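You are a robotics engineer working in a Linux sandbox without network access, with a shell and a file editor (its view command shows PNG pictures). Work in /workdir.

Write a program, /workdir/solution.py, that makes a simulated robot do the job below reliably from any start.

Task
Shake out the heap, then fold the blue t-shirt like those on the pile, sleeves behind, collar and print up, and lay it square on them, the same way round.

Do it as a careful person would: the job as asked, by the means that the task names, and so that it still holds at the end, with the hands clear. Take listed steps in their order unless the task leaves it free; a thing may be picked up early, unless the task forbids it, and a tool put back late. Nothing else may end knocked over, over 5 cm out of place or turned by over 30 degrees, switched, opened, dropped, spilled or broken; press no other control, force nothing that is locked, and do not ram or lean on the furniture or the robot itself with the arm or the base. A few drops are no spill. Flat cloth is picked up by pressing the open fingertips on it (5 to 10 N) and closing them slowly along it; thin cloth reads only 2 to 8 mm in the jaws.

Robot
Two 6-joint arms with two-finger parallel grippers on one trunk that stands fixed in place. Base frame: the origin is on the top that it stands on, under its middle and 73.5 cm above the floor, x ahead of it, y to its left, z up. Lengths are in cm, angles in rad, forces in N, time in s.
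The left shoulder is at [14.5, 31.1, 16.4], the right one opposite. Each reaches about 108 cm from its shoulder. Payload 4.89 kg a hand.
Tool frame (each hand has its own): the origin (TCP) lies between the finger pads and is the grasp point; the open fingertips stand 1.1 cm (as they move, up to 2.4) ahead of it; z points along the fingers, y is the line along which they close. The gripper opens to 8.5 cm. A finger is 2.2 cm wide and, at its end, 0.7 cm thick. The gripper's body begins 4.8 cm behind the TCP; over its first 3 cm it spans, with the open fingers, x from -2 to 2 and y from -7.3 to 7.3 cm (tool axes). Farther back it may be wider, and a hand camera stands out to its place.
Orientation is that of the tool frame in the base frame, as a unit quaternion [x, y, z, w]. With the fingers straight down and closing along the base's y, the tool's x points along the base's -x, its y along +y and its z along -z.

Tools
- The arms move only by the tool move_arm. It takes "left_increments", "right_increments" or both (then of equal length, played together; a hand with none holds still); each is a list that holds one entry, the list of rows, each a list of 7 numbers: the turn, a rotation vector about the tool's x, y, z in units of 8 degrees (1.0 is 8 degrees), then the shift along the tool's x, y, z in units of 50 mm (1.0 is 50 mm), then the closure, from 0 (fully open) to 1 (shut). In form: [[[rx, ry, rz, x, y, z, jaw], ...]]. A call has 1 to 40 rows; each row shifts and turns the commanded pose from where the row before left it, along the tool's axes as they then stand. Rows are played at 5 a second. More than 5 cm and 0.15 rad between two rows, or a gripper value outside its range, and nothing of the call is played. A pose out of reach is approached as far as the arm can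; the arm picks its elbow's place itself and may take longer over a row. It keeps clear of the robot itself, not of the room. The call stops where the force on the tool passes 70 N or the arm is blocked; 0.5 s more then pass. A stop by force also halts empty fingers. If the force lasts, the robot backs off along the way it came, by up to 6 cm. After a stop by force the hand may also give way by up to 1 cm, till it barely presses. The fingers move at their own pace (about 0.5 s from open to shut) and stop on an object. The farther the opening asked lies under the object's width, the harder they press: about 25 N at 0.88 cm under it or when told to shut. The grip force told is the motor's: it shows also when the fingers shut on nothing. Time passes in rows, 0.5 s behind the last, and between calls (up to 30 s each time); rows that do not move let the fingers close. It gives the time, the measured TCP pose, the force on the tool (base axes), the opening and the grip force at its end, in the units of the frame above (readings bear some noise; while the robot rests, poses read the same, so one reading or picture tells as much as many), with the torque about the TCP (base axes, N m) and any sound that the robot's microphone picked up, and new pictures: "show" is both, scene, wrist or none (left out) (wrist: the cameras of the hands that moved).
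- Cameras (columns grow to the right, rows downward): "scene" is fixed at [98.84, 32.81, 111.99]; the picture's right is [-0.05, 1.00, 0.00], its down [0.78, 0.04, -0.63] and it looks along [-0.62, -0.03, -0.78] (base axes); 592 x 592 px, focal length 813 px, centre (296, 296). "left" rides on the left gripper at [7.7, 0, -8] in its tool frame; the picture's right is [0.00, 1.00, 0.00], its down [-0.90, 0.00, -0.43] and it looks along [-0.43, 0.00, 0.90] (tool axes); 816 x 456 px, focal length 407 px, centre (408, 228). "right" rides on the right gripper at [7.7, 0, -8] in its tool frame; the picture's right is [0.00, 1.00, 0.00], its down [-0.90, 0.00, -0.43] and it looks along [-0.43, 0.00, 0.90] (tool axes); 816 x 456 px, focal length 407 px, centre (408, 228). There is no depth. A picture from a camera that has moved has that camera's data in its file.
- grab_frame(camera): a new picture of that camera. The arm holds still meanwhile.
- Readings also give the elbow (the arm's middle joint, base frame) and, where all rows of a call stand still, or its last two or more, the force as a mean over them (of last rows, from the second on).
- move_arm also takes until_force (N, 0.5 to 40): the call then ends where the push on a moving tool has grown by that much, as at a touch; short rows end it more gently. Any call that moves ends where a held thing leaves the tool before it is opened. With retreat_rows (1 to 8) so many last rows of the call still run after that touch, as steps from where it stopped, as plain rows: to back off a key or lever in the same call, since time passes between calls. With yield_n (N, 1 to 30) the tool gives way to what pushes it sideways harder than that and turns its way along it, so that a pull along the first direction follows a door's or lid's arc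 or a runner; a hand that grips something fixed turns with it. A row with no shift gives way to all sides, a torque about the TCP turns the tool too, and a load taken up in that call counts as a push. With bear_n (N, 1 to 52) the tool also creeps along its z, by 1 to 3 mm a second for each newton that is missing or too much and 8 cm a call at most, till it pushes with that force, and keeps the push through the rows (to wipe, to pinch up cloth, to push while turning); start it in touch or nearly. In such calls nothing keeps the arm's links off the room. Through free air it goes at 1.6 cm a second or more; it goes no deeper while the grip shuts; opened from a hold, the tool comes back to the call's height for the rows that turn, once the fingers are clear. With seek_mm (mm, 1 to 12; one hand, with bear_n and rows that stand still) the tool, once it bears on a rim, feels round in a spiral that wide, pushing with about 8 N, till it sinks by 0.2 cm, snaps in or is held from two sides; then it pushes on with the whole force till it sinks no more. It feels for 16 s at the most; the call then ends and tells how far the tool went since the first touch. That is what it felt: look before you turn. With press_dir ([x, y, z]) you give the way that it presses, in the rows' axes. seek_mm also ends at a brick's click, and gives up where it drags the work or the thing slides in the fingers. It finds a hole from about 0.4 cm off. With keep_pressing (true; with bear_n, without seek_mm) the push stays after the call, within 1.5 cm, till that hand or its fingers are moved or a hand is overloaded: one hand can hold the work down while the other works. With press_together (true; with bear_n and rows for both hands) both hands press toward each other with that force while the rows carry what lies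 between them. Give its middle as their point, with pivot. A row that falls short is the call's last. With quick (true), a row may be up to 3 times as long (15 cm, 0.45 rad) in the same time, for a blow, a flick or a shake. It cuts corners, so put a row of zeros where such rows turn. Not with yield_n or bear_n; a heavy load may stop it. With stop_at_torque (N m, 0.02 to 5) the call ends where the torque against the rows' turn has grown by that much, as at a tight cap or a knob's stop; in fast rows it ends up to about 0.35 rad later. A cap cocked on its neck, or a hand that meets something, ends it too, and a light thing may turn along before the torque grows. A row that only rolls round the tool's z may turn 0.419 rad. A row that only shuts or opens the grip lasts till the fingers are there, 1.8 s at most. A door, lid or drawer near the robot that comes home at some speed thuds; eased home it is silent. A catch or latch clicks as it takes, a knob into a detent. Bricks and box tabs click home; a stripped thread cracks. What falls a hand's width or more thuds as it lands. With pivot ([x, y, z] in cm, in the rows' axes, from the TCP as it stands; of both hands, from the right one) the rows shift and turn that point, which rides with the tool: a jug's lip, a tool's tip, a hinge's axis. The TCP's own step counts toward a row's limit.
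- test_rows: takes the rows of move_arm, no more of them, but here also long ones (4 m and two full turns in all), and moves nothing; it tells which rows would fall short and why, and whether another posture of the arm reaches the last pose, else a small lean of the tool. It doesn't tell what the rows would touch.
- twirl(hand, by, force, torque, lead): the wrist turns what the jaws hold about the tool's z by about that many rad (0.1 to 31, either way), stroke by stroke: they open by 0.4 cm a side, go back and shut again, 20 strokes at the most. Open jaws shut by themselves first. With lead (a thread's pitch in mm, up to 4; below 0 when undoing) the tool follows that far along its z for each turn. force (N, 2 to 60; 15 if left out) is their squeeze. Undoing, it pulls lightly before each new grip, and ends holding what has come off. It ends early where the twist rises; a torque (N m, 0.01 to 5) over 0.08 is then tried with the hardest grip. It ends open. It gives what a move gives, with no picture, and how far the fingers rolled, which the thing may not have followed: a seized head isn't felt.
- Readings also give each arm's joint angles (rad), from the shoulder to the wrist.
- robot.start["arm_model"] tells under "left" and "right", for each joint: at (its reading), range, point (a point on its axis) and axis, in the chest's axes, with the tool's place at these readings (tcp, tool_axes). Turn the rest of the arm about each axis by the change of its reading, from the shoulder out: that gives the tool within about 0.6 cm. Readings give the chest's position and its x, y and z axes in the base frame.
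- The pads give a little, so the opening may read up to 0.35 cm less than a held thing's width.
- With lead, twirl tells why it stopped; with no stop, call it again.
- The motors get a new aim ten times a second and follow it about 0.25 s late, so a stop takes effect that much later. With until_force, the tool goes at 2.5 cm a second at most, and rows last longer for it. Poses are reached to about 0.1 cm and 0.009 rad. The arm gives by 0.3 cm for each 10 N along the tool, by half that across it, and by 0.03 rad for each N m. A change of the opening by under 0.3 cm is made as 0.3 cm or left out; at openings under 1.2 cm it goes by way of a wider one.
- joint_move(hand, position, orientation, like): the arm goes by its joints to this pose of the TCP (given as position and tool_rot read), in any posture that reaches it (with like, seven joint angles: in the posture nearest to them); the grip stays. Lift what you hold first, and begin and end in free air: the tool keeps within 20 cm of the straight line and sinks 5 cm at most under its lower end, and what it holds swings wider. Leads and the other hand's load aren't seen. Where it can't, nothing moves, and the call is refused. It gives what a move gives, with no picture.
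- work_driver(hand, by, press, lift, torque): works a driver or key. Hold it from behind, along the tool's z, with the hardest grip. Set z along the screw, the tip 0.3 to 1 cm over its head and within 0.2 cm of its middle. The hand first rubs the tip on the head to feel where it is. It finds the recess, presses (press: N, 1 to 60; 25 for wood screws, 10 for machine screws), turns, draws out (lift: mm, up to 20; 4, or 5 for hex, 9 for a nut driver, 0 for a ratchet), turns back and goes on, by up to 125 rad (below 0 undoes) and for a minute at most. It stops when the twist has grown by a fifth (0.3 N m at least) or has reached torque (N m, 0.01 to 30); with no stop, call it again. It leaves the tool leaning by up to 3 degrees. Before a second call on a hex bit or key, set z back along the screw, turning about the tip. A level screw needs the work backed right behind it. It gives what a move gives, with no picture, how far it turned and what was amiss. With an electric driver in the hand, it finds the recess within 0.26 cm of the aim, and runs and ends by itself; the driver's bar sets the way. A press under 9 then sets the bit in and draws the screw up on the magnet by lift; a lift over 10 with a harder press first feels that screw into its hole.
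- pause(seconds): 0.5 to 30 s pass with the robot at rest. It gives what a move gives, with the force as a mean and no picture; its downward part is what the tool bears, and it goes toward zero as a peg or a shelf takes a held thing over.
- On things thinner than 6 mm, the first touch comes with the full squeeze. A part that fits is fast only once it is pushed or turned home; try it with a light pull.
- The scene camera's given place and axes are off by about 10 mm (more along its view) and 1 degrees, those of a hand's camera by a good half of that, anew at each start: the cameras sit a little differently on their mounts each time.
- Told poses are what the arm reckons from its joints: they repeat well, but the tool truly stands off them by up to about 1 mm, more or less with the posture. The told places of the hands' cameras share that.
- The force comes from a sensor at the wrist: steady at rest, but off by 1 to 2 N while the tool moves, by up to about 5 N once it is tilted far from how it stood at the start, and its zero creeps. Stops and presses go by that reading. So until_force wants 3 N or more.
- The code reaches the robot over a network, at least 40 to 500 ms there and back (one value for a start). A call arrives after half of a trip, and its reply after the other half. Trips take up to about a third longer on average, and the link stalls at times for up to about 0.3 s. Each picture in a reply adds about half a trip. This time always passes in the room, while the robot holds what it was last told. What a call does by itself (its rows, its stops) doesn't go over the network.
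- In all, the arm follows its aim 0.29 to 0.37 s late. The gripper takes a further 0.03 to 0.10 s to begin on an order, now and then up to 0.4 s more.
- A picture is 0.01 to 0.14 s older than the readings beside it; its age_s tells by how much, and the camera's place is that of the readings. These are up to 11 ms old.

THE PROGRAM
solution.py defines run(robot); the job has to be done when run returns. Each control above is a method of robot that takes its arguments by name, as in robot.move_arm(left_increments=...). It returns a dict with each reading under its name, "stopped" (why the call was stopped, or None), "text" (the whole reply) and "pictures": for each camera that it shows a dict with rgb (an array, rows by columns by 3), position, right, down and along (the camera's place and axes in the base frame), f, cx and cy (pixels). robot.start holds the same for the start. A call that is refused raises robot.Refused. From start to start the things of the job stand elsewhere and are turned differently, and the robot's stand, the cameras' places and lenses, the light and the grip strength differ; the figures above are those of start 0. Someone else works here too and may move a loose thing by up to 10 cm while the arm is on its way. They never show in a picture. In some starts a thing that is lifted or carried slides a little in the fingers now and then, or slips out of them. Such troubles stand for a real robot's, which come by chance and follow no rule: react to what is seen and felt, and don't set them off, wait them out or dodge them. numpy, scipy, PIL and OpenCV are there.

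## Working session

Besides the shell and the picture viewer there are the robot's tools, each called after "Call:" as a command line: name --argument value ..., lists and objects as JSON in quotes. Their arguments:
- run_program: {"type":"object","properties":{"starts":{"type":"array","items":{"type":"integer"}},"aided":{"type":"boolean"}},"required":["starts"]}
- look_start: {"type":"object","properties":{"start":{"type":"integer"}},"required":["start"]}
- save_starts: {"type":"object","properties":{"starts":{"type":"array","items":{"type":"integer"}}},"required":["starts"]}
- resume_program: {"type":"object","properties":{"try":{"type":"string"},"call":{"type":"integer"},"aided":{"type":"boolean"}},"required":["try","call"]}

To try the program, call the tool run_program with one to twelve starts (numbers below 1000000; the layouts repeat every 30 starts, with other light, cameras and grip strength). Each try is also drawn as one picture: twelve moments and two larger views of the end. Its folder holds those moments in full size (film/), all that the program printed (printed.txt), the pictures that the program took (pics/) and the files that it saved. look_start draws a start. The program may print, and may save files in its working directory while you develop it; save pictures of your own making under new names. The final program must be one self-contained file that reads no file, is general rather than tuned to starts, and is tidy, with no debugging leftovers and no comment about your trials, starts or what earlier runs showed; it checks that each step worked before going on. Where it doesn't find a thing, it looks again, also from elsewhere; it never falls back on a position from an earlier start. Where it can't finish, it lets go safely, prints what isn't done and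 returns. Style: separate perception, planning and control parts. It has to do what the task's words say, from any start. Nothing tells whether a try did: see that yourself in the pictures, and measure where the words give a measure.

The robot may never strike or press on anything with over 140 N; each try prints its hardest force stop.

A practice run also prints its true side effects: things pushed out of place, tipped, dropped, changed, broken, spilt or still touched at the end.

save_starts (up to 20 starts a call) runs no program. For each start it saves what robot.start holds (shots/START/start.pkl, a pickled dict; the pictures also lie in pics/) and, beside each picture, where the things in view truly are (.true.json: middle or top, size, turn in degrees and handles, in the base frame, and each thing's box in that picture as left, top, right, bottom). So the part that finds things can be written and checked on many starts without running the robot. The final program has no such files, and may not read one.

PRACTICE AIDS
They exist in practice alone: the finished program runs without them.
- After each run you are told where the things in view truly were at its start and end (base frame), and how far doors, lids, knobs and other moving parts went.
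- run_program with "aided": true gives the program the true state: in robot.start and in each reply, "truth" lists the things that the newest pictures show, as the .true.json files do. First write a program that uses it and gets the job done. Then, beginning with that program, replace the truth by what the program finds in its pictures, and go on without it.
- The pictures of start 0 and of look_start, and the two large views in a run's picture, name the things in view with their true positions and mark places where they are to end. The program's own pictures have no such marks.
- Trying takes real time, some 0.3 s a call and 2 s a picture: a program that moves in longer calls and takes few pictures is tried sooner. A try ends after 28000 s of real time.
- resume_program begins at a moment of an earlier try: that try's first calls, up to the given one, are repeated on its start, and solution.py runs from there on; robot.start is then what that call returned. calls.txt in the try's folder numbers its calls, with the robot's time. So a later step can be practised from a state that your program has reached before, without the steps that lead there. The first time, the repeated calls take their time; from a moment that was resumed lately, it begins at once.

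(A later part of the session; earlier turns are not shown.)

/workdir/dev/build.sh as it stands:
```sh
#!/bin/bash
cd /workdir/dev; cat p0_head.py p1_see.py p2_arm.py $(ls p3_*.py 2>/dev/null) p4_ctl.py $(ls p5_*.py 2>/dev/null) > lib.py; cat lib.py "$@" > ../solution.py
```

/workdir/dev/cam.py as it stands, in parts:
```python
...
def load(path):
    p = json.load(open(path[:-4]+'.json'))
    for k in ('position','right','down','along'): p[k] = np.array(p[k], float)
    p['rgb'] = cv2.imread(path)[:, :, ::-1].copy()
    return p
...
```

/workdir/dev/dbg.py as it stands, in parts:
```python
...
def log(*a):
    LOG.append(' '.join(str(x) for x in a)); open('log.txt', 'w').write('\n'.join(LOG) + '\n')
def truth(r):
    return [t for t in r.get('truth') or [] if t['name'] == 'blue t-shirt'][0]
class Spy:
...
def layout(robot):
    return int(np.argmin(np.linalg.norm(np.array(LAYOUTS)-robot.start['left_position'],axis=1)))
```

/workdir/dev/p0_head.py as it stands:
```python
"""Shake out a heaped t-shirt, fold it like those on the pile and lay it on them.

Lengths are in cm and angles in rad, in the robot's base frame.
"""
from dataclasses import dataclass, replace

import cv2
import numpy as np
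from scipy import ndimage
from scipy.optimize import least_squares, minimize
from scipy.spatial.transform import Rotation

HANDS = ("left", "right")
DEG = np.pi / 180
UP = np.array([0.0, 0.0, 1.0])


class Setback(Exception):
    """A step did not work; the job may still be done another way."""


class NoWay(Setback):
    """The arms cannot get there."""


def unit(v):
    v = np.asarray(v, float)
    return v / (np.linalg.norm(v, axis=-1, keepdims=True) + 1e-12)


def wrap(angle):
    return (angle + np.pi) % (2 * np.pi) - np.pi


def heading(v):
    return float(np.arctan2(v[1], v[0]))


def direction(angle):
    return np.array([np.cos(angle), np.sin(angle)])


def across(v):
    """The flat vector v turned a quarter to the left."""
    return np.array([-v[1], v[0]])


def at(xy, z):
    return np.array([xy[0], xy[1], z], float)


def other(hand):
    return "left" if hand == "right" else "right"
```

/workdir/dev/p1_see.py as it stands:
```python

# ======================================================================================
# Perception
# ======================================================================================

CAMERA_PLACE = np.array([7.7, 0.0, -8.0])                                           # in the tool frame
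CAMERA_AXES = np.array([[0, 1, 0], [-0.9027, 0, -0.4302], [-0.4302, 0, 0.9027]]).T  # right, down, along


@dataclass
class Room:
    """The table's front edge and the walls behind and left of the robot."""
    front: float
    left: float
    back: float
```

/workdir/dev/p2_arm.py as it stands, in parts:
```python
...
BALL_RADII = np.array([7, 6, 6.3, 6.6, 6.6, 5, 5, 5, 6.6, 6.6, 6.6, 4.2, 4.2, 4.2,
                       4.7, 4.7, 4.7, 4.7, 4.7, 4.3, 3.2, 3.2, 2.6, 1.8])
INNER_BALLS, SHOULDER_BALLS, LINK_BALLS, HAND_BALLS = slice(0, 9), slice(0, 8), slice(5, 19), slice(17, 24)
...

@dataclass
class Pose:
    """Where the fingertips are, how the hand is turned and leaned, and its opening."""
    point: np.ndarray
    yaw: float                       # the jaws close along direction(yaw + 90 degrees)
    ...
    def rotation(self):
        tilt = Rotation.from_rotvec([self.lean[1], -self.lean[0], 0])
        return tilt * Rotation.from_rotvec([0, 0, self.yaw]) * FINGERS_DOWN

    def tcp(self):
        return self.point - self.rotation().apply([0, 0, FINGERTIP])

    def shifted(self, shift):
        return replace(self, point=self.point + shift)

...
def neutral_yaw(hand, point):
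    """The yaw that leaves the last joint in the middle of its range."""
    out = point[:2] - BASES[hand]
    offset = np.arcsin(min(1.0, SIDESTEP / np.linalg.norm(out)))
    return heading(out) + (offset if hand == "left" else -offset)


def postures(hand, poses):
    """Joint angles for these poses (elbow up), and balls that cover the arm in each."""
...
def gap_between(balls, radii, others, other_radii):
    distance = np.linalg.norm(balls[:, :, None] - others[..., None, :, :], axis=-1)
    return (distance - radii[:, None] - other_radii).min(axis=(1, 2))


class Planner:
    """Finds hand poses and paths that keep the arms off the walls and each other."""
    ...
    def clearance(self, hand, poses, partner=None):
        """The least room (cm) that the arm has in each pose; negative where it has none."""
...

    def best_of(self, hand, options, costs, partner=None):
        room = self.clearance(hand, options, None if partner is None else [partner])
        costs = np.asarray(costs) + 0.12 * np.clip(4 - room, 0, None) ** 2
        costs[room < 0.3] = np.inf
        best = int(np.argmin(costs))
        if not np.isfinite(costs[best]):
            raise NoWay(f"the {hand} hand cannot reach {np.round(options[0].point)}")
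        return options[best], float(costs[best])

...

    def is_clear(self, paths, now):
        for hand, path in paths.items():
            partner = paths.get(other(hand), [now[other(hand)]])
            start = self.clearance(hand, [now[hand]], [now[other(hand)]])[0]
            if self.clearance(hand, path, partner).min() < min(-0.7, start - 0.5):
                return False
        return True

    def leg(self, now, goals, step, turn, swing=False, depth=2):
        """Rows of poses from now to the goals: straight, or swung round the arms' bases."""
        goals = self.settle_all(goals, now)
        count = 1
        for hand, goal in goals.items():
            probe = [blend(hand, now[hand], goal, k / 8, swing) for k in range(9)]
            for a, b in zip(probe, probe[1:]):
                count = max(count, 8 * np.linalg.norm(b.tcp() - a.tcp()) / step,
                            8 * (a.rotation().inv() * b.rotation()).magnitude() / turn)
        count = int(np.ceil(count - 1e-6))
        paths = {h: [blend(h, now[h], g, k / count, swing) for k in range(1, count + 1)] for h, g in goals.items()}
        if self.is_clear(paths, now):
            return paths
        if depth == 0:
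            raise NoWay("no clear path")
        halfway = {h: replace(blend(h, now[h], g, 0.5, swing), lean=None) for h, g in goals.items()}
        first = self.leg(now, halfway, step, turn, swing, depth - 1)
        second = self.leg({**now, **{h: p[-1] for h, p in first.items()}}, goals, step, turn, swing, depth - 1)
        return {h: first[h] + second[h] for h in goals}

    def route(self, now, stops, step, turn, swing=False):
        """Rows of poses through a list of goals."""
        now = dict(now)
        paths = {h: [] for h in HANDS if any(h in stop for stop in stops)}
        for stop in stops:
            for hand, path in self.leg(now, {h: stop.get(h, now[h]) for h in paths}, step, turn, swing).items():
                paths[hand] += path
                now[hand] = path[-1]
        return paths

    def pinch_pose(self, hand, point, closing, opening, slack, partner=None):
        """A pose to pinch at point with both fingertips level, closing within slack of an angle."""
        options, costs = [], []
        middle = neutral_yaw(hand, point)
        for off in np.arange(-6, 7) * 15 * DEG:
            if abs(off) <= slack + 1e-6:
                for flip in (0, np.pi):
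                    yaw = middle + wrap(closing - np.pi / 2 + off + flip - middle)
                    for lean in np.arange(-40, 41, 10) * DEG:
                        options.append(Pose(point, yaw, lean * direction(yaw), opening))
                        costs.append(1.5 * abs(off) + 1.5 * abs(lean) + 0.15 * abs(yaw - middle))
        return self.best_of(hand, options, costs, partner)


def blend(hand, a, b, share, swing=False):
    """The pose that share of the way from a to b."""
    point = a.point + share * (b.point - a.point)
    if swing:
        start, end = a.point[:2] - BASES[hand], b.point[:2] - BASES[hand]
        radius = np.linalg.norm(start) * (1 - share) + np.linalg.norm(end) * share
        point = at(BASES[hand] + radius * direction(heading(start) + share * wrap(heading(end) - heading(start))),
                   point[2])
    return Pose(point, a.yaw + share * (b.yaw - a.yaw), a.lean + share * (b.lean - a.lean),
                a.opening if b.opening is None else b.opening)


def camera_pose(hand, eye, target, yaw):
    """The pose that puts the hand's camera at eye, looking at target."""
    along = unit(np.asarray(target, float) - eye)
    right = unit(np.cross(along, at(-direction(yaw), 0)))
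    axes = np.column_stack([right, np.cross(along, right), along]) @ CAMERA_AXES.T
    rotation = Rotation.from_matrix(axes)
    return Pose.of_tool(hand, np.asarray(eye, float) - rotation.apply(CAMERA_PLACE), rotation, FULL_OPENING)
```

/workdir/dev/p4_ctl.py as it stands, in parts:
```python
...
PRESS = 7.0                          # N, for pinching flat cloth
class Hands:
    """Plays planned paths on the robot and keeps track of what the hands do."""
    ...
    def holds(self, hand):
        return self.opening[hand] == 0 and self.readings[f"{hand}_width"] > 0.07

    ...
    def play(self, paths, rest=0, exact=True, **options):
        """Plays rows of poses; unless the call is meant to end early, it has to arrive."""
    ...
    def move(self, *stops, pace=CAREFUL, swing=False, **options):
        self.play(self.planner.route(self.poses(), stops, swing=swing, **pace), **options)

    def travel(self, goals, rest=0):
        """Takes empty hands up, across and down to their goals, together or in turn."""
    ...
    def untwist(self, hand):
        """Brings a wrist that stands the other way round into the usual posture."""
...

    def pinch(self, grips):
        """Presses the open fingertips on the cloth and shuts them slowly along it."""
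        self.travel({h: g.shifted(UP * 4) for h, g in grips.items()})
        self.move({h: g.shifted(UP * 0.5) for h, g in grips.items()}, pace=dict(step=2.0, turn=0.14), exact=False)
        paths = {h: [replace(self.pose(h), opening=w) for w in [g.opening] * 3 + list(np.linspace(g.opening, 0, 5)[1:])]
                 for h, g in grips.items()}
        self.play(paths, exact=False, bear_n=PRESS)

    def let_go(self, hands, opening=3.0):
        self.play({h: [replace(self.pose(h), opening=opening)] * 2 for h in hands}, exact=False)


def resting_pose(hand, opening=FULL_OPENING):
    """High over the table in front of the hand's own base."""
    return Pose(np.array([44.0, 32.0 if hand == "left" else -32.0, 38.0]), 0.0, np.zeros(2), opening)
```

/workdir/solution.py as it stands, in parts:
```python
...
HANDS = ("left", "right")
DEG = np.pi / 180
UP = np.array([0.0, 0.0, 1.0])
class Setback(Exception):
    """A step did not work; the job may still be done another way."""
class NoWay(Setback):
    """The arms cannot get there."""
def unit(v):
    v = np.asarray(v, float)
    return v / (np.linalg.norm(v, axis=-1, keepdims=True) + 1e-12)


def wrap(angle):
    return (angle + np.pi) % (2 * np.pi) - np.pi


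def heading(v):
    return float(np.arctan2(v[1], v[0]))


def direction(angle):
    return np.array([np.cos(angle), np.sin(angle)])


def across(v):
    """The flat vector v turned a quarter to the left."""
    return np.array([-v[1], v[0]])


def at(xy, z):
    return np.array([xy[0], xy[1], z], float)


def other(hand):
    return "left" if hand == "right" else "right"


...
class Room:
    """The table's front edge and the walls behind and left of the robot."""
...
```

View /workdir/runs/009_start2/pics/022_left.png

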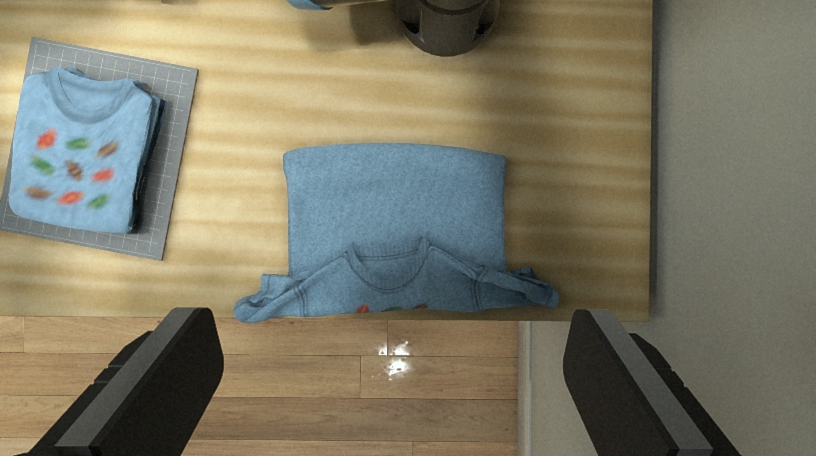

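```bash
cd /workdir && python3 - <<'E'
import re
s=open('dev/p2_arm.py').read()
old=s[s.index("    def best_of("):s.index("    def is_clear(")]
new='''    def best_of(self, hand, options, costs, partner=None, cloth=None):
        """The cheapest pose that is clear; a shoulder that brushes hanging cloth costs extra."""
        room = self.clearance(hand, options, None if partner is None else [partner])
        costs = np.asarray(costs) + 0.12 * np.clip(4 - room, 0, None) ** 2
        if cloth is not None:
            shoulders = postures(hand, options)[1][:, SHOULDER_BALLS]
            costs += 0.25 * np.clip(1 - gap_between(shoulders, BALL_RADII[SHOULDER_BALLS], cloth, 0), 0, None)
        costs[~(room > 0.3)] = np.inf
        best = int(np.argmin(costs))
        if not np.isfinite(costs[best]):
            raise NoWay(f"the {hand} hand cannot reach {np.round(options[0].point)}")
        return options[best], float(costs[best])

    def settle(self, hand, pose, partner=None, cloth=None, wish=(0, 0)):
        """The pose with its lean filled in: as near to the wish as the arm's reach allows."""
        if pose.lean is not None:
            return pose
        leans = LEANS + wish
        leans = leans[np.linalg.norm(leans, axis=1) < 82 * DEG]
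        options = [replace(pose, lean=lean) for lean in leans]
        return self.best_of(hand, options, np.linalg.norm(leans - wish, axis=1), partner, cloth)[0]

    def settle_all(self, goals, now, **preferences):
        """Settles the goals of one or both hands; a hand without a goal stays where it is."""
        if len(goals) == 1:
            return {h: self.settle(h, g, now[other(h)], **preferences) for h, g in goals.items()}
        for first in HANDS[::-1]:
            pose = self.settle(first, goals[first], **preferences)
            try:
                return {first: pose, other(first): self.settle(other(first), goals[other(first)], pose, **preferences)}
            except NoWay:
                continue
        raise NoWay("the hands are in each other's way")

'''
s=s.replace(old,new)
old=s[s.index("    def pinch_pose("):s.index("def blend(")]
new='''    def pinch_pose(self, hand, grip, partner=None):
        """A pose with both fingertips level on the grip's point, and what it costs."""
        options, costs = [], []
        middle = neutral_yaw(hand, grip.point)
        for off in np.arange(-6, 7) * 15 * DEG:
            if abs(off) <= grip.slack + 1e-6:
                for flip in (0, np.pi):
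                    yaw = middle + wrap(grip.yaw + off + flip - middle)
                    for lean in np.arange(-40, 41, 10) * DEG:
                        options.append(Pose(grip.point, yaw, lean * direction(yaw), grip.opening))
                        costs.append(1.5 * abs(off) + 1.5 * abs(lean) + 0.3 * flip + 0.1 * abs(yaw - middle))
        return self.best_of(hand, options, costs, partner)

    def pinch_poses(self, grips):
        """Poses for the grips of one or both hands, and what they cost."""
        plans = []
        for order in (HANDS, HANDS[::-1]):
            poses, total = {}, 0.0
            try:
                for hand in (h for h in order if h in grips):
                    poses[hand], cost = self.pinch_pose(hand, grips[hand], poses.get(other(hand)))
                    total += cost
            except NoWay:
                continue
            plans.append((poses, total))
        if not plans:
            raise NoWay("the hands cannot pinch there")
        return min(plans, key=lambda plan: plan[1])


'''
s=s.replace(old,new)
s=s.replace('''

@dataclass
class Pose:''','''LEANS = np.array([(a, b) for a in range(-80, 81, 10) for b in range(-80, 81, 10)]) * DEG


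@dataclass
class Grip:
    """Where to pinch, the hand's yaw there and how far that may be off, and the opening."""
    point: np.ndarray
    yaw: float
    slack: float
    opening: float = 3.5


@dataclass
class Pose:''',1)
open('dev/p2_arm.py','w').write(s)

s=open('dev/p4_ctl.py').read()
old=s[s.index("    def pinch("):s.index("def resting_pose")]
new='''    def pinch(self, grips):
        """Presses the open fingertips on the cloth and shuts them slowly along it."""
        poses = self.planner.pinch_poses(grips)[0]
        self.travel({h: p.shifted(UP * 4) for h, p in poses.items()})
        self.move({h: p.shifted(UP * 0.5) for h, p in poses.items()}, pace=dict(step=2.0, turn=0.14), exact=False)
        paths = {h: [replace(self.pose(h), opening=p.opening * share) for share in (1, 1, 1, 0.8, 0.6, 0.4, 0.2, 0)]
                 for h, p in poses.items()}
        self.play(paths, exact=False, bear_n=PRESS)

    def let_go(self, hands=HANDS, opening=2.5):
        """Opens the fingers a little and draws them out along their own line."""
        paths = {}
        for hand in hands:
            pose = replace(self.pose(hand), opening=opening)
            back = -pose.rotation().apply(UP)
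            paths[hand] = [pose, pose, pose.shifted(2 * back), pose.shifted(4 * back + UP * 2)]
        self.play(paths, exact=False)


class Sheet:
    """Cloth that hangs from both hands, moved by the line between them."""

    def __init__(self, hands):
        self.hands = hands
        poses = hands.poses()
        line = (poses["left"].point - poses["right"].point)[:2]
        self.span, self.angle = float(np.linalg.norm(line)), heading(line)
        self.twist = {h: poses[h].yaw - self.angle for h in HANDS}

    def goals(self, middle, z, angle=np.pi / 2, depth=0, wish=(0, 0)):
        """Hand poses for the line's middle, height and heading, with cloth hanging that deep."""
        angle = self.angle + wrap(angle - self.angle)
        half = direction(angle) * self.span / 2
        goals = {h: Pose(at(middle + sign * half, z), angle + self.twist[h], None, 0.0)
                 for h, sign in zip(HANDS, (1, -1))}
        cloth = np.array([at(middle + k * half, z - down) for k in np.linspace(-1, 1, 9)
                          for down in np.linspace(0, depth, 7)]) if depth else None
        return self.hands.planner.settle_all(goals, None, cloth=cloth, wish=np.asarray(wish))

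    def carry(self, *stops, **options):
        self.hands.move(*stops, **options)
        if not all(self.hands.holds(h) for h in HANDS):
            raise Setback("the cloth slipped out of a hand")

    def lift(self, *stops, **options):
        self.carry({h: p.shifted(UP * 5) for h, p in self.hands.poses().items()}, *stops, **options)

    def stretch(self, longest):
        """Parts the hands till the cloth is taut."""
        poses = self.hands.poses()
        middle = (poses["left"].point + poses["right"].point) / 2
        self.span = longest
        self.hands.move(self.goals(middle[:2], middle[2]), exact=False, until_force=3)
        poses = self.hands.poses()
        self.span = float(np.linalg.norm(poses["left"].point - poses["right"].point)) - 1.0


def shake(hands, which, times=2):
    beats = [(3, 0, 7), (-3, 0, -5)] * times + [(0, 0, 0)]
    hands.play({h: [hands.pose(h).shifted(np.array(beat)) for beat in beats] for h in which}, exact=False)


'''
s=s.replace(old,new)
open('dev/p4_ctl.py','w').write(s)
E
cat > dev/e1.py <<'E'

def frame(r):
    t = truth(r); c = np.array(t['own_corners'])[:, :2]; neck = np.array(t['neck'][:2])
    u = unit(c[1]-c[0]); m = (c[0]+c[1])/2; v = across(u); up = (neck-m)@v > 0
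    return c, neck, m, u, (v if up else -v), up
def look(H, y=30):
    H.travel({'left': camera_pose('left', np.array([42., y, 56]), [38, y, 0], np.pi), 'right': Pose(np.array([40., -35, 35]), 0.0, np.zeros(2), 3.5)})
    r = H.robot.grab_frame(camera='left'); return r
def two(H, pl, pr, slack=45*DEG, opening=3.5, z=0.0):
    a = heading(pl-pr); log('PINCH', pl.round(1), pr.round(1))
    H.pinch({'left': Grip(at(pl, z), a, slack, opening), 'right': Grip(at(pr, z), a, slack, opening)})
    return Sheet(H)
def spread(H, S, yc, depth, longest, x0=19, x1=52, extra=0):
    top = depth+extra+7
    S.lift(S.goals(np.array([36., yc]), top))
    S.stretch(longest); log('SPAN', S.span)
    S.carry(S.goals(np.array([36., yc]), top)); shake(H, HANDS)
    S.carry(S.goals(np.array([x0, yc]), depth+extra+1, depth=depth), S.goals(np.array([x0, yc]), depth, depth=depth), S.goals(np.array([(x0+x1)/2, yc]), depth/2+0.5, depth=depth/2), S.goals(np.array([x1, yc]), 1.0))
    H.let_go()
def run(robot):
    k = layout(robot); robot = Spy(robot); H = Hands(robot, Planner(Room(52.5, 73, -28)))
    V = dict(zip([1,2,5,6,7,8,9,10,11,13,15,16], range(12))).get(k, 0)
    for h in HANDS: H.untwist(h)
    r = look(H); pile = [t for t in r['truth'] if t['name'].startswith('folded')][0]
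    y0 = max(pile['centre'][1]+19, 2); log('y0', y0, pile)
    c, neck, m, u, v, up = frame(r)
    a, b = sorted(c[2:], key=lambda p: -p[1]); cen = np.array(truth(r)['centre'][:2])
    S = two(H, a+unit(cen-a)*0.5, b+unit(cen-b)*0.5, slack=90*DEG)
    spread(H, S, y0+23, 33, 52, x0=17)
    r = look(H); c, neck, m, u, v, up = frame(r)
    i = int(np.argmin(c[:2, 1])); h_ = c[i]+unit(neck-c[i])*2; s_ = min(c[2:], key=lambda p: p[1]); s_ = s_+unit(neck-s_)*1
    flip = up == (V % 2 == 0)   # even: end face down
    log('up', up, 'flip', flip)
    S = two(H, *((h_, s_) if flip else (s_, h_)), slack=60*DEG)
    spread(H, S, y0+(27 if flip else 17), 35, 38, extra=10, x0=17, x1=54)
    r = look(H); c, neck, m, u, v, up = frame(r)
    out = u*np.sign(u[0]); side = out if up else -out
    h_ = m+side*(np.linalg.norm(c[1]-c[0])/2-1.5)+v*1.5; s_ = neck+side*11.5-v*3.5
    S = two(H, *sorted([h_, s_], key=lambda p: -p[1]), slack=60*DEG)
    spread(H, S, y0+22, 31, 44, extra=8, x0=19, x1=50)
    r = look(H); c, neck, m, u, v, up = frame(r); log('up', up)
    out = u*np.sign(u[0]); bite = [2.5, 3.5, 4.5][V % 3]
    h_ = m+out*9.45+v*2; s_ = neck+out*9.45-v*2.5
    S = two(H, *sorted([h_, s_], key=lambda p: -p[1]), slack=15*DEG, opening=bite)
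    yc = y0+22; wish = np.array([-40*DEG if V >= 6 else 0, 0])
    S.lift(S.goals(np.array([42., yc]), 39)); shake(H, HANDS, 1)
    S.carry(S.goals(np.array([46., yc]), 36), S.goals(np.array([30.5, yc]), 19.5, depth=19), rest=2)
    S.carry(S.goals(np.array([49.5, yc]), 1.0, wish=wish))
    H.let_go()
    r = look(H); c, neck, m, u, v, up = frame(r)
    print(k, V, truth(r))
E
sed -i 's/def frame(r):/def frame(r):/' dev/e1.py; dev/build.sh dbg.py e1.py
cat > dev/fake.py <<'E'
"""Kinematic stand-in for the robot: catches planning errors without the simulator."""
import pickle, numpy as np, copy
from scipy.spatial.transform import Rotation
class Fake:
    class Refused(Exception): pass
    def __init__(s, k, truths=None, pics=None):
        s.start = pickle.load(open(f'/workdir/shots/{k}/start.pkl', 'rb')); s.r = dict(s.start); s.truths = truths; s.pics = pics; s.t = 0
    def reply(s):
        r = dict(s.r); r['stopped'] = None; r['time_s'] = round(s.t, 1); return r
    def move_arm(s, **kw):
        for h in ('left', 'right'):
            if h+'_increments' not in kw: continue
            rows = kw[h+'_increments'][0]; assert 1 <= len(rows) <= 40
            p = np.array(s.r[h+'_position'], float); R = Rotation.from_quat(s.r[h+'_tool_rot'])
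            if 'until_force' in kw: rows = rows[:max(1, len(rows)*2//3)]
            for w in rows:
                lim = 3 if kw.get('quick') else 1
                assert np.linalg.norm(w[3:6]) <= lim and np.linalg.norm(w[:3])*np.radians(8) <= 0.15*lim, w
                p = p+R.apply(np.array(w[3:6])*5); R = R*Rotation.from_rotvec(np.array(w[:3])*np.radians(8))
            s.r[h+'_position'] = list(p); s.r[h+'_tool_rot'] = list(R.as_quat()); s.r[h+'_width'] = max(0.24, 8.5*(1-rows[-1][6]))
        s.t += 0.2*len(rows)+0.8
        return s.reply()
    def joint_move(s, hand, position, orientation, like):
        s.r[hand+'_position'] = position; s.r[hand+'_tool_rot'] = orientation; return s.reply()
    def pause(s, seconds): s.t += seconds; return s.reply()
    def grab_frame(s, camera):
        r = dict(stopped=None)
        if s.truths: r['truth'] = s.truths.pop(0)
        if s.pics: r['pictures'] = {camera: s.pics.pop(0)}
        return r
E
cat > /tmp/t2.py <<'E'
import sys,os,time; sys.path[:0]=['/workdir','/workdir/dev']; os.chdir('/tmp')
import solution, fake, numpy as np
def T(own,neck): return [dict(name='blue t-shirt',own_corners=[list(o)+[0] for o in own],neck=list(neck)+[0],centre=[24,24,3],lies_open=0,top_z=0),dict(name='folded',centre=[30,-12,3])]
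for k in (1,2):
  for own3,n3 in (([(19,50),(51,50),(11,18),(55,18)],(35,8)),([(51,50),(19,50),(11,18),(55,18)],(35,8)),([(19,8),(51,8),(11,40),(55,40)],(35,50))):
    tr=[T([(23.5,17.8),(22.9,23.3),(32.9,28.5),(15.2,18.9)],(25,33)),T([(19,14),(19,46),(52,53),(52,7)],(42,30)),T(own3,n3),T(own3,n3),T(own3,n3)]
    t=time.time(); f=fake.Fake(k,tr)
    try: solution.run(f)
    except solution.Setback as e: print('FAIL',e,solution.LOG[-2:])
    print(time.time()-t,f.t)
E
python3 /tmp/t2.py
```

```text
FAIL no clear way for the hands []
0.20862841606140137 0
FAIL no clear way for the hands []
0.26413798332214355 0
FAIL no clear way for the hands []
0.24954676628112793 0
FAIL no clear way for the hands []
0.2806401252746582 0
FAIL no clear way for the hands []
0.251176118850708 0
FAIL no clear way for the hands []
0.2697443962097168 0
```

```bash
cd /workdir && sed -i 's/\[38, y, 0\], np.pi)/[38, y, 0], 0.0)/' dev/e1.py && dev/build.sh dbg.py e1.py && python3 /tmp/t2.py; tail -42 /tmp/log.txt | cut -c1-200
```

```text
1 0 {'name': 'blue t-shirt', 'own_corners': [[19, 50, 0], [51, 50, 0], [11, 18, 0], [55, 18, 0]], 'neck': [35, 8, 0], 'centre': [24, 24, 3], 'lies_open': 0, 'top_z': 0}
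1.1091010570526123 90.59999999999998
1 0 {'name': 'blue t-shirt', 'own_corners': [[51, 50, 0], [19, 50, 0], [11, 18, 0], [55, 18, 0]], 'neck': [35, 8, 0], 'centre': [24, 24, 3], 'lies_open': 0, 'top_z': 0}
1.111631155014038 90.39999999999996
1 0 {'name': 'blue t-shirt', 'own_corners': [[19, 8, 0], [51, 8, 0], [11, 40, 0], [55, 40, 0]], 'neck': [35, 50, 0], 'centre': [24, 24, 3], 'lies_open': 0, 'top_z': 0}
0.9872395992279053 90.39999999999996
FAIL no clear path ['#15 move_arm 2 [] t=30.0 wall=4 | [20.6, 15.1, 2.8] F[0.0, 0.0, 0.0] w3.5 g0.1 | [51.6, 7.9, 2.8] F[0.0, 0.0, 0.0] w3.5 g0.1', "#16 move_arm 8 ['bear_n'] t=32.4 wall=4 | [20.6, 15.1, 2.8] F[0.0, 0.0, 0.0] w0.24 g0.1 | [51.6, 7.9, 2.8] F[0.0, 0.0, 0.0] w0.24 g0.1"]
0.4439387321472168 32.400000000000006
FAIL no clear path ['#15 move_arm 2 [] t=30.0 wall=4 | [20.6, 15.1, 2.8] F[0.0, 0.0, 0.0] w3.5 g0.1 | [51.6, 7.9, 2.8] F[0.0, 0.0, 0.0] w3.5 g0.1', "#16 move_arm 8 ['bear_n'] t=32.4 wall=4 | [20.6, 15.1, 2.8] F[0.0, 0.0, 0.0] w0.24 g0.1 | [51.6, 7.9, 2.8] F[0.0, 0.0, 0.0] w0.24 g0.1"]
0.40202927589416504 32.400000000000006
FAIL no clear path ['#15 move_arm 2 [] t=30.0 wall=4 | [20.6, 15.1, 2.8] F[0.0, 0.0, 0.0] w3.5 g0.1 | [51.6, 7.9, 2.8] F[0.0, 0.0, 0.0] w3.5 g0.1', "#16 move_arm 8 ['bear_n'] t=32.4 wall=4 | [20.6, 15.1, 2.8] F[0.0, 0.0, 0.0] w0.24 g0.1 | [51.6, 7.9, 2.8] F[0.0, 0.0, 0.0] w0.24 g0.1"]
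0.42345714569091797 32.400000000000006
PINCH [32.5 28.3] [15.6 19.2]
#3 move_arm 13 ['quick'] t=5.4 wall=4 | [33.4, 27.7, 6.0] F[0.0, 0.0, 0.0] w3.5 g0.1 | [15.6, 19.2, 6.3] F[0.0, 0.0, 0.0] w3.5 g0.1
#4 move_arm 2 [] t=6.6 wall=4 | [33.4, 27.7, 2.5] F[0.0, 0.0, 0.0] w3.5 g0.1 | [15.6, 19.2, 2.8] F[0.0, 0.0, 0.0] w3.5 g0.1
#5 move_arm 8 ['bear_n'] t=9.0 wall=4 | [33.4, 27.7, 2.5] F[0.0, 0.0, 0.0] w0.24 g0.1 | [15.6, 19.2, 2.8] F[0.0, 0.0, 0.0] w0.24 g0.1
#6 move_arm 11 [] t=12.0 wall=4 | [36.0, 39.6, 42.3] F[0.0, 0.0, 0.0] w0.24 g0.1 | [36.0, 20.4, 42.3] F[0.0, 0.0, 0.0] w0.24 g0.1
#7 move_arm 4 ['until_force'] t=13.2 wall=4 | [36.0, 47.8, 42.3] F[0.0, 0.0, 0.0] w0.24 g0.1 | [36.0, 12.2, 42.3] F[0.0, 0.0, 0.0] w0.24 g0.1
SPAN 34.56809838287512
#8 move_arm 1 [] t=14.2 wall=4 | [36.0, 47.3, 42.3] F[0.0, 0.0, 0.0] w0.24 g0.1 | [36.0, 12.7, 42.3] F[0.0, 0.0, 0.0] w0.24 g0.1
#9 move_arm 5 ['quick'] t=16.0 wall=4 | [36.0, 47.3, 42.3] F[0.0, 0.0, 0.0] w0.24 g0.1 | [36.0, 12.7, 42.3] F[0.0, 0.0, 0.0] w0.24 g0.1
#10 move_arm 21 [] t=21.0 wall=4 | [52.0, 47.3, 3.3] F[0.0, 0.0, 0.0] w0.24 g0.1 | [52.0, 12.7, 3.3] F[0.0, 0.0, 0.0] w0.24 g0.1
#11 move_arm 4 [] t=22.6 wall=4 | [52.0, 47.3, 9.3] F[0.0, 0.0, 0.0] w2.5000000000000004 g0.1 | [52.0, 12.7, 9.3] F[0.0, 0.0, 0.0] w2.5000000000000004 g0.1
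#12 move_arm 9 ['quick'] t=25.2 wall=4 | [44.7, 30.0, 45.2] F[0.0, 0.0, 0.0] w8.5 g0.1 | [40.0, -35.0, 37.3] F[0.0, 0.0, 0.0] w3.5 g0.1
#13 grab_frame 0 ['camera'] t=None wall=4
      own [[19, 14, 0], [19, 46, 0], [52, 53, 0], [52, 7, 0]] neck [42, 30, 0] open 0 top 0
up False flip True
PINCH [20.6 15.1] [51.6  7.9]
#14 move_arm 14 ['quick'] t=28.8 wall=4 | [20.6, 15.1, 6.3] F[0.0, 0.0, 0.0] w3.5 g0.1 | [51.6, 7.9, 6.3] F[0.0, 0.0, 0.0] w3.5 g0.1
#15 move_arm 2 [] t=30.0 wall=4 | [20.6, 15.1, 2.8] F[0.0, 0.0, 0.0] w3.5 g0.1 | [51.6, 7.9, 2.8] F[0.0, 0.0, 0.0] w3.5 g0.1
#16 move_arm 8 ['bear_n'] t=32.4 wall=4 | [20.6, 15.1, 2.8] F[0.0, 0.0, 0.0] w0.24 g0.1 | [51.6, 7.9, 2.8] F[0.0, 0.0, 0.0] w0.24 g0.1
#1 move_arm 6 ['quick'] t=2.0 wall=4 | [44.7, 30.0, 45.2] F[0.0, 0.0, 0.0] w8.5 g0.1 | [40.0, -35.0, 37.3] F[0.0, 0.0, 0.0] w3.5 g0.1
#2 grab_frame 0 ['camera'] t=None wall=4
      own [[23.5, 17.8, 0], [22.9, 23.3, 0], [32.9, 28.5, 0], [15.2, 18.9, 0]] neck [25, 33, 0] open 0 top 0
y0 7 {'name': 'folded', 'centre': [30, -12, 3]}
PINCH [32.5 28.3] [15.6 19.2]
#3 move_arm 13 ['quick'] t=5.4 wall=4 | [33.4, 27.7, 6.0] F[0.0, 0.0, 0.0] w3.5 g0.1 | [15.6, 19.2, 6.3] F[0.0, 0.0, 0.0] w3.5 g0.1
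#4 move_arm 2 [] t=6.6 wall=4 | [33.4, 27.7, 2.5] F[0.0, 0.0, 0.0] w3.5 g0.1 | [15.6, 19.2, 2.8] F[0.0, 0.0, 0.0] w3.5 g0.1
#5 move_arm 8 ['bear_n'] t=9.0 wall=4 | [33.4, 27.7, 2.5] F[0.0, 0.0, 0.0] w0.24 g0.1 | [15.6, 19.2, 2.8] F[0.0, 0.0, 0.0] w0.24 g0.1
#6 move_arm 11 [] t=12.0 wall=4 | [36.0, 39.6, 42.3] F[0.0, 0.0, 0.0] w0.24 g0.1 | [36.0, 20.4, 42.3] F[0.0, 0.0, 0.0] w0.24 g0.1
#7 move_arm 4 ['until_force'] t=13.2 wall=4 | [36.0, 47.8, 42.3] F[0.0, 0.0, 0.0] w0.24 g0.1 | [36.0, 12.2, 42.3] F[0.0, 0.0, 0.0] w0.24 g0.1
SPAN 34.56809838287512
#8 move_arm 1 [] t=14.2 wall=4 | [36.0, 47.3, 42.3] F[0.0, 0.0, 0.0] w0.24 g0.1 | [36.0, 12.7, 42.3] F[0.0, 0.0, 0.0] w0.24 g0.1
#9 move_arm 5 ['quick'] t=16.0 wall=4 | [36.0, 47.3, 42.3] F[0.0, 0.0, 0.0] w0.24 g0.1 | [36.0, 12.7, 42.3] F[0.0, 0.0, 0.0] w0.24 g0.1
#10 move_arm 21 [] t=21.0 wall=4 | [52.0, 47.3, 3.3] F[0.0, 0.0, 0.0] w0.24 g0.1 | [52.0, 12.7, 3.3] F[0.0, 0.0, 0.0] w0.24 g0.1
#11 move_arm 4 [] t=22.6 wall=4 | [52.0, 47.3, 9.3] F[0.0, 0.0, 0.0] w2.5000000000000004 g0.1 | [52.0, 12.7, 9.3] F[0.0, 0.0, 0.0] w2.5000000000000004 g0.1
#12 move_arm 9 ['quick'] t=25.2 wall=4 | [44.7, 30.0, 45.2] F[0.0, 0.0, 0.0] w8.5 g0.1 | [40.0, -35.0, 37.3] F[0.0, 0.0, 0.0] w3.5 g0.1
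#13 grab_frame 0 ['camera'] t=None wall=4
      own [[19, 14, 0], [19, 46, 0], [52, 53, 0], [52, 7, 0]] neck [42, 30, 0] open 0 top 0
up False flip True
PINCH [20.6 15.1] [51.6  7.9]
#14 move_arm 14 ['quick'] t=28.8 wall=4 | [20.6, 15.1, 6.3] F[0.0, 0.0, 0.0] w3.5 g0.1 | [51.6, 7.9, 6.3] F[0.0, 0.0, 0.0] w3.5 g0.1
#15 move_arm 2 [] t=30.0 wall=4 | [20.6, 15.1, 2.8] F[0.0, 0.0, 0.0] w3.5 g0.1 | [51.6, 7.9, 2.8] F[0.0, 0.0, 0.0] w3.5 g0.1
#16 move_arm 8 ['bear_n'] t=32.4 wall=4 | [20.6, 15.1, 2.8] F[0.0, 0.0, 0.0] w0.24 g0.1 | [51.6, 7.9, 2.8] F[0.0, 0.0, 0.0] w0.24 g0.1
```

```bash
cd /workdir && cat > /tmp/t3.py <<'E'
import sys; sys.path.insert(0,'dev')
from lib import *
import lib
P=Planner(Room(52.5,73,-28))
a=heading(np.array([20.6-51.6,15.1-7.9]))
now,c=P.pinch_poses({'left':Grip(np.array([20.6,15.1,0]),a,60*DEG),'right':Grip(np.array([51.6,7.9,0]),a,60*DEG)})
print(now,c)
class H: 
    planner=P
    def poses(s): return now
S=Sheet(H()); g=S.goals(np.array([36,34.]),52); print(g)
for k in np.linspace(0,1,11):
    ps={h:blend(h,now[h],g[h],k) for h in HANDS}
    print(round(k,1),[ (P.clearance(h,[ps[h]]).round(1),P.clearance(h,[ps[h]],[ps[other(h)]]).round(1),postures(h,[ps[h]])[0].round(2)) for h in HANDS])
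E
python3 /tmp/t3.py
```

```text
{'left': Pose(point=array([20.6, 15.1,  0. ]), yaw=np.float64(-3.3698045953804505), lean=array([-0.,  0.]), opening=3.5), 'right': Pose(point=array([51.6,  7.9,  0. ]), yaw=np.float64(2.9133807117991357), lean=array([-0.,  0.]), opening=3.5)} 0.7240700306305834
{'right': Pose(point=array([36.        , 18.08742636, 52.        ]), yaw=np.float64(1.5707963267948966), lean=array([0.        , 0.17453293]), opening=0.0), 'left': Pose(point=array([36.        , 49.91257364, 52.        ]), yaw=np.float64(-4.71238898038469), lean=array([0., 0.]), opening=0.0)}
0.0 [(array([2.6]), array([2.6]), array([[ 0.62, -0.12,  2.65,  2.53,  1.57, -2.75]])), (array([6.1]), array([6.1]), array([[ 0.63,  0.64,  1.59,  2.23,  1.57, -2.28]]))]
0.1 [(array([-1.5]), array([-1.5]), array([[ 0.48, -0.38,  2.62,  2.23,  1.57, -3.03]])), (array([11.2]), array([11.2]), array([[ 0.65,  0.56,  1.58,  2.14,  1.56, -2.13]]))]
0.2 [(array([-0.3]), array([-0.3]), array([[ 0.32, -0.58,  2.54,  1.97,  1.57,  2.96]])), (array([12.8]), array([11.4]), array([[ 0.67,  0.49,  1.54,  2.05,  1.54, -1.97]]))]
0.3 [(array([-1.7]), array([-1.7]), array([[ 0.15, -0.69,  2.44,  1.75,  1.57,  2.66]])), (array([13.1]), array([10.1]), array([[ 0.7 ,  0.43,  1.49,  1.95,  1.53, -1.81]]))]
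0.4 [(array([-1.3]), array([-1.3]), array([[-0.02, -0.74,  2.32,  1.58,  1.57,  2.36]])), (array([13.1]), array([9.5]), array([[ 0.72,  0.38,  1.42,  1.85,  1.52, -1.66]]))]
0.5 [(array([-1.]), array([-1.]), array([[-0.18, -0.74,  2.19,  1.45,  1.57,  2.06]])), (array([13.1]), array([9.5]), array([[ 0.74,  0.35,  1.34,  1.75,  1.51, -1.5 ]]))]
0.6 [(array([1.]), array([1.]), array([[-0.33, -0.71,  2.05,  1.34,  1.57,  1.78]])), (array([13.1]), array([10.1]), array([[ 0.76,  0.33,  1.23,  1.64,  1.5 , -1.34]]))]
0.7 [(array([4.1]), array([4.1]), array([[-0.45, -0.64,  1.89,  1.25,  1.57,  1.52]])), (array([12.9]), array([11.3]), array([[ 0.79,  0.33,  1.11,  1.52,  1.48, -1.18]]))]
0.8 [(array([5.4]), array([5.4]), array([[-0.56, -0.56,  1.72,  1.16,  1.57,  1.28]])), (array([12.4]), array([12.4]), array([[ 0.81,  0.35,  0.95,  1.4 ,  1.47, -1.02]]))]
0.9 [(array([8.]), array([8.]), array([[-0.64, -0.46,  1.53,  1.07,  1.57,  1.07]])), (array([9.1]), array([9.1]), array([[ 0.84,  0.39,  0.75,  1.26,  1.47, -0.86]]))]
1.0 [(array([12.6]), array([12.6]), array([[-0.7 , -0.35,  1.32,  0.97,  1.57,  0.87]])), (array([3.3]), array([3.3]), array([[ 0.86,  0.49,  0.47,  1.08,  1.46, -0.7 ]]))]
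```

```bash
cd /workdir && python3 - <<'E'
import pickle
s=pickle.load(open('shots/0/start.pkl','rb')); print([j['range'] for j in s['arm_model']['left']['joints']] if 'joints' in s['arm_model']['left'] else s['arm_model']['left'])
s=open('dev/p2_arm.py').read()
old=s[s.index("    def leg("):s.index("    def route(")]
new='''    def leaned(self, hand, frames, partners):
        """The frames with their inner leans chosen anew, for the smoothest path that is clear."""
        choices = [frames[0].lean[None]] + [LEANS] * (len(frames) - 2) + [frames[-1].lean[None]]
        totals, came_from = np.zeros(1), []
        for frame, partner, before, leans in zip(frames[1:], partners[1:], choices, choices[1:]):
            room = self.clearance(hand, [replace(frame, lean=lean) for lean in leans], [partner])
            steps = totals[:, None] + 6 * ((before[:, None] - leans) ** 2).sum(-1)
            came_from.append(steps.argmin(0))
            totals = steps.min(0) + 0.3 * np.clip(4 - room, 0, 30) ** 2
        picks = [0]
        for links in came_from[::-1]:
            picks.insert(0, links[picks[0]])
        return [replace(frame, lean=leans[k]) for frame, leans, k in zip(frames, choices, picks)]

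    def leg(self, now, goals, step, turn, swing=False):
        """Rows of poses from now to the goals: straight, or swung round the arms' bases."""
        goals = self.settle_all(goals, now)
        frames = {h: [blend(h, now[h], goals.get(h, now[h]), k / 8, swing) for k in range(9)] for h in HANDS}
        for hand in (None, *goals, *goals):
            if hand:
                frames[hand] = self.leaned(hand, frames[hand], frames[other(hand)])
            paths = paced({h: frames[h] for h in goals}, step, turn)
            if self.is_clear(paths, now):
                return paths
        raise NoWay("no clear path")

'''
s=s.replace(old,new)
s=s.replace('''def camera_pose(''','''def paced(frames, step, turn):
    """Even rows along the frames of each hand, none longer than step or turning more than turn."""
    lengths = np.max([[max(np.linalg.norm(b.tcp() - a.tcp()) / step,
                           (a.rotation().inv() * b.rotation()).magnitude() / turn, 1e-6)
                       for a, b in zip(poses, poses[1:])] for poses in frames.values()], axis=0)
    marks = np.append(0, np.cumsum(lengths))
    places = np.interp(np.linspace(0, marks[-1], int(np.ceil(marks[-1])) + 1)[1:], marks, np.arange(len(marks)))
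    places = [(min(int(place), len(lengths) - 1), place) for place in places]
    return {h: [blend(h, poses[k], poses[k + 1], place - k) for k, place in places] for h, poses in frames.items()}


def camera_pose(''')
s=s.replace('''LEANS = np.array([(a, b) for a in range(-80, 81, 10) for b in range(-80, 81, 10)]) * DEG''','''LEANS = np.array([(a, b) for a in range(-80, 81, 10) for b in range(-80, 81, 10) if np.hypot(a, b) < 82]) * DEG''')
s=s.replace('''    """Where to pinch, the hand's yaw there and how far that may be off, and the opening."""
    point: np.ndarray
    yaw: float
    slack: float
    opening: float = 3.5
''','''    """Where and how to pinch."""
    point: np.ndarray
    yaw: float
    slack: float                     # how far the hand's yaw may be off
    opening: float = 3.5
    turn: float = 0.0                # how far the hand is to turn with the cloth afterwards
''')
s=s.replace('''                    for lean in np.arange(-40, 41, 10) * DEG:
                        options.append(Pose(grip.point, yaw, lean * direction(yaw), grip.opening))
                        costs.append(1.5 * abs(off) + 1.5 * abs(lean) + 0.3 * flip + 0.1 * abs(yaw - middle))''','''                    strain = max(abs(yaw - middle), abs(yaw + grip.turn - WORKING_YAW))
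                    for lean in np.arange(-40, 41, 10) * DEG:
                        options.append(Pose(grip.point, yaw, lean * direction(yaw), grip.opening))
                        costs.append(1.5 * abs(off) + 1.5 * abs(lean) + 0.1 * strain + 10 * max(0, strain - 2.4))''')
s=s.replace('''LEANS = ''','''WORKING_YAW = 40 * DEG               # about the neutral yaw of either hand over the free table
LEANS = ''',1)
open('dev/p2_arm.py','w').write(s)
s=open('dev/e1.py').read()
s=s.replace("slack, opening), 'right': Grip(at(pr, z), a, slack, opening)","slack, opening, wrap(np.pi/2-a)), 'right': Grip(at(pr, z), a, slack, opening, wrap(np.pi/2-a))")
open('dev/e1.py','w').write(s)
E
dev/build.sh dbg.py e1.py && python3 /tmp/t2.py | cut -c1-400
```

```text
{'at': [-0.66514, -0.40998, 0.0, 1.88757, 1.47777, 1.5708, -0.66549], 'range': [[-2.96706, 2.96706], [-1.65806, 1.95477], [0.0, 0.0], [0.03491, 2.86234], [-1.15192, 4.76475], [-2.96706, 2.96706], [-3.05433, 3.05433]], 'point': [[6.0, 42.0, 0.0], [14.52, 31.14, 0.0], [14.52, 31.14, 0.0], [-6.9, 31.0, 38.98], [23.82, 55.08, 42.63], [31.65, 45.09, 42.63], [39.52, 51.26, 32.63]], 'axis': [[0.0, 0.0, -1.0], [-0.6171, 0.7869, 0.0], [0.0, 0.0, 0.0], [-0.6171, 0.7869, 0.0], [0.6171, -0.7869, 0.0], [0.7869, 0.6171, 0.0001], [-0.0001, -0.0001, 1.0]], 'slides': [False, False, False, False, False, False, False], 'tcp': [39.52, 51.26, 18.43], 'tool_axes': [[-1.0, 0.0004, -0.0001], [0.0004, 1.0, 0.0001], [0.0001, 0.0001, -1.0]]}
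1 0 {'name': 'blue t-shirt', 'own_corners': [[19, 50, 0], [51, 50, 0], [11, 18, 0], [55, 18, 0]], 'neck': [35, 8, 0], 'centre': [24, 24, 3], 'lies_open': 0, 'top_z': 0}
1.1573631763458252 88.6
1 0 {'name': 'blue t-shirt', 'own_corners': [[51, 50, 0], [19, 50, 0], [11, 18, 0], [55, 18, 0]], 'neck': [35, 8, 0], 'centre': [24, 24, 3], 'lies_open': 0, 'top_z': 0}
1.1362578868865967 88.4
1 0 {'name': 'blue t-shirt', 'own_corners': [[19, 8, 0], [51, 8, 0], [11, 40, 0], [55, 40, 0]], 'neck': [35, 50, 0], 'centre': [24, 24, 3], 'lies_open': 0, 'top_z': 0}
0.8164358139038086 88.4
2 1 {'name': 'blue t-shirt', 'own_corners': [[19, 50, 0], [51, 50, 0], [11, 18, 0], [55, 18, 0]], 'neck': [35, 8, 0], 'centre': [24, 24, 3], 'lies_open': 0, 'top_z': 0}
0.9607863426208496 89.80000000000001
2 1 {'name': 'blue t-shirt', 'own_corners': [[51, 50, 0], [19, 50, 0], [11, 18, 0], [55, 18, 0]], 'neck': [35, 8, 0], 'centre': [24, 24, 3], 'lies_open': 0, 'top_z': 0}
0.8713085651397705 89.60000000000001
2 1 {'name': 'blue t-shirt', 'own_corners': [[19, 8, 0], [51, 8, 0], [11, 40, 0], [55, 40, 0]], 'neck': [35, 50, 0], 'centre': [24, 24, 3], 'lies_open': 0, 'top_z': 0}
0.9578931331634521 89.60000000000001
```

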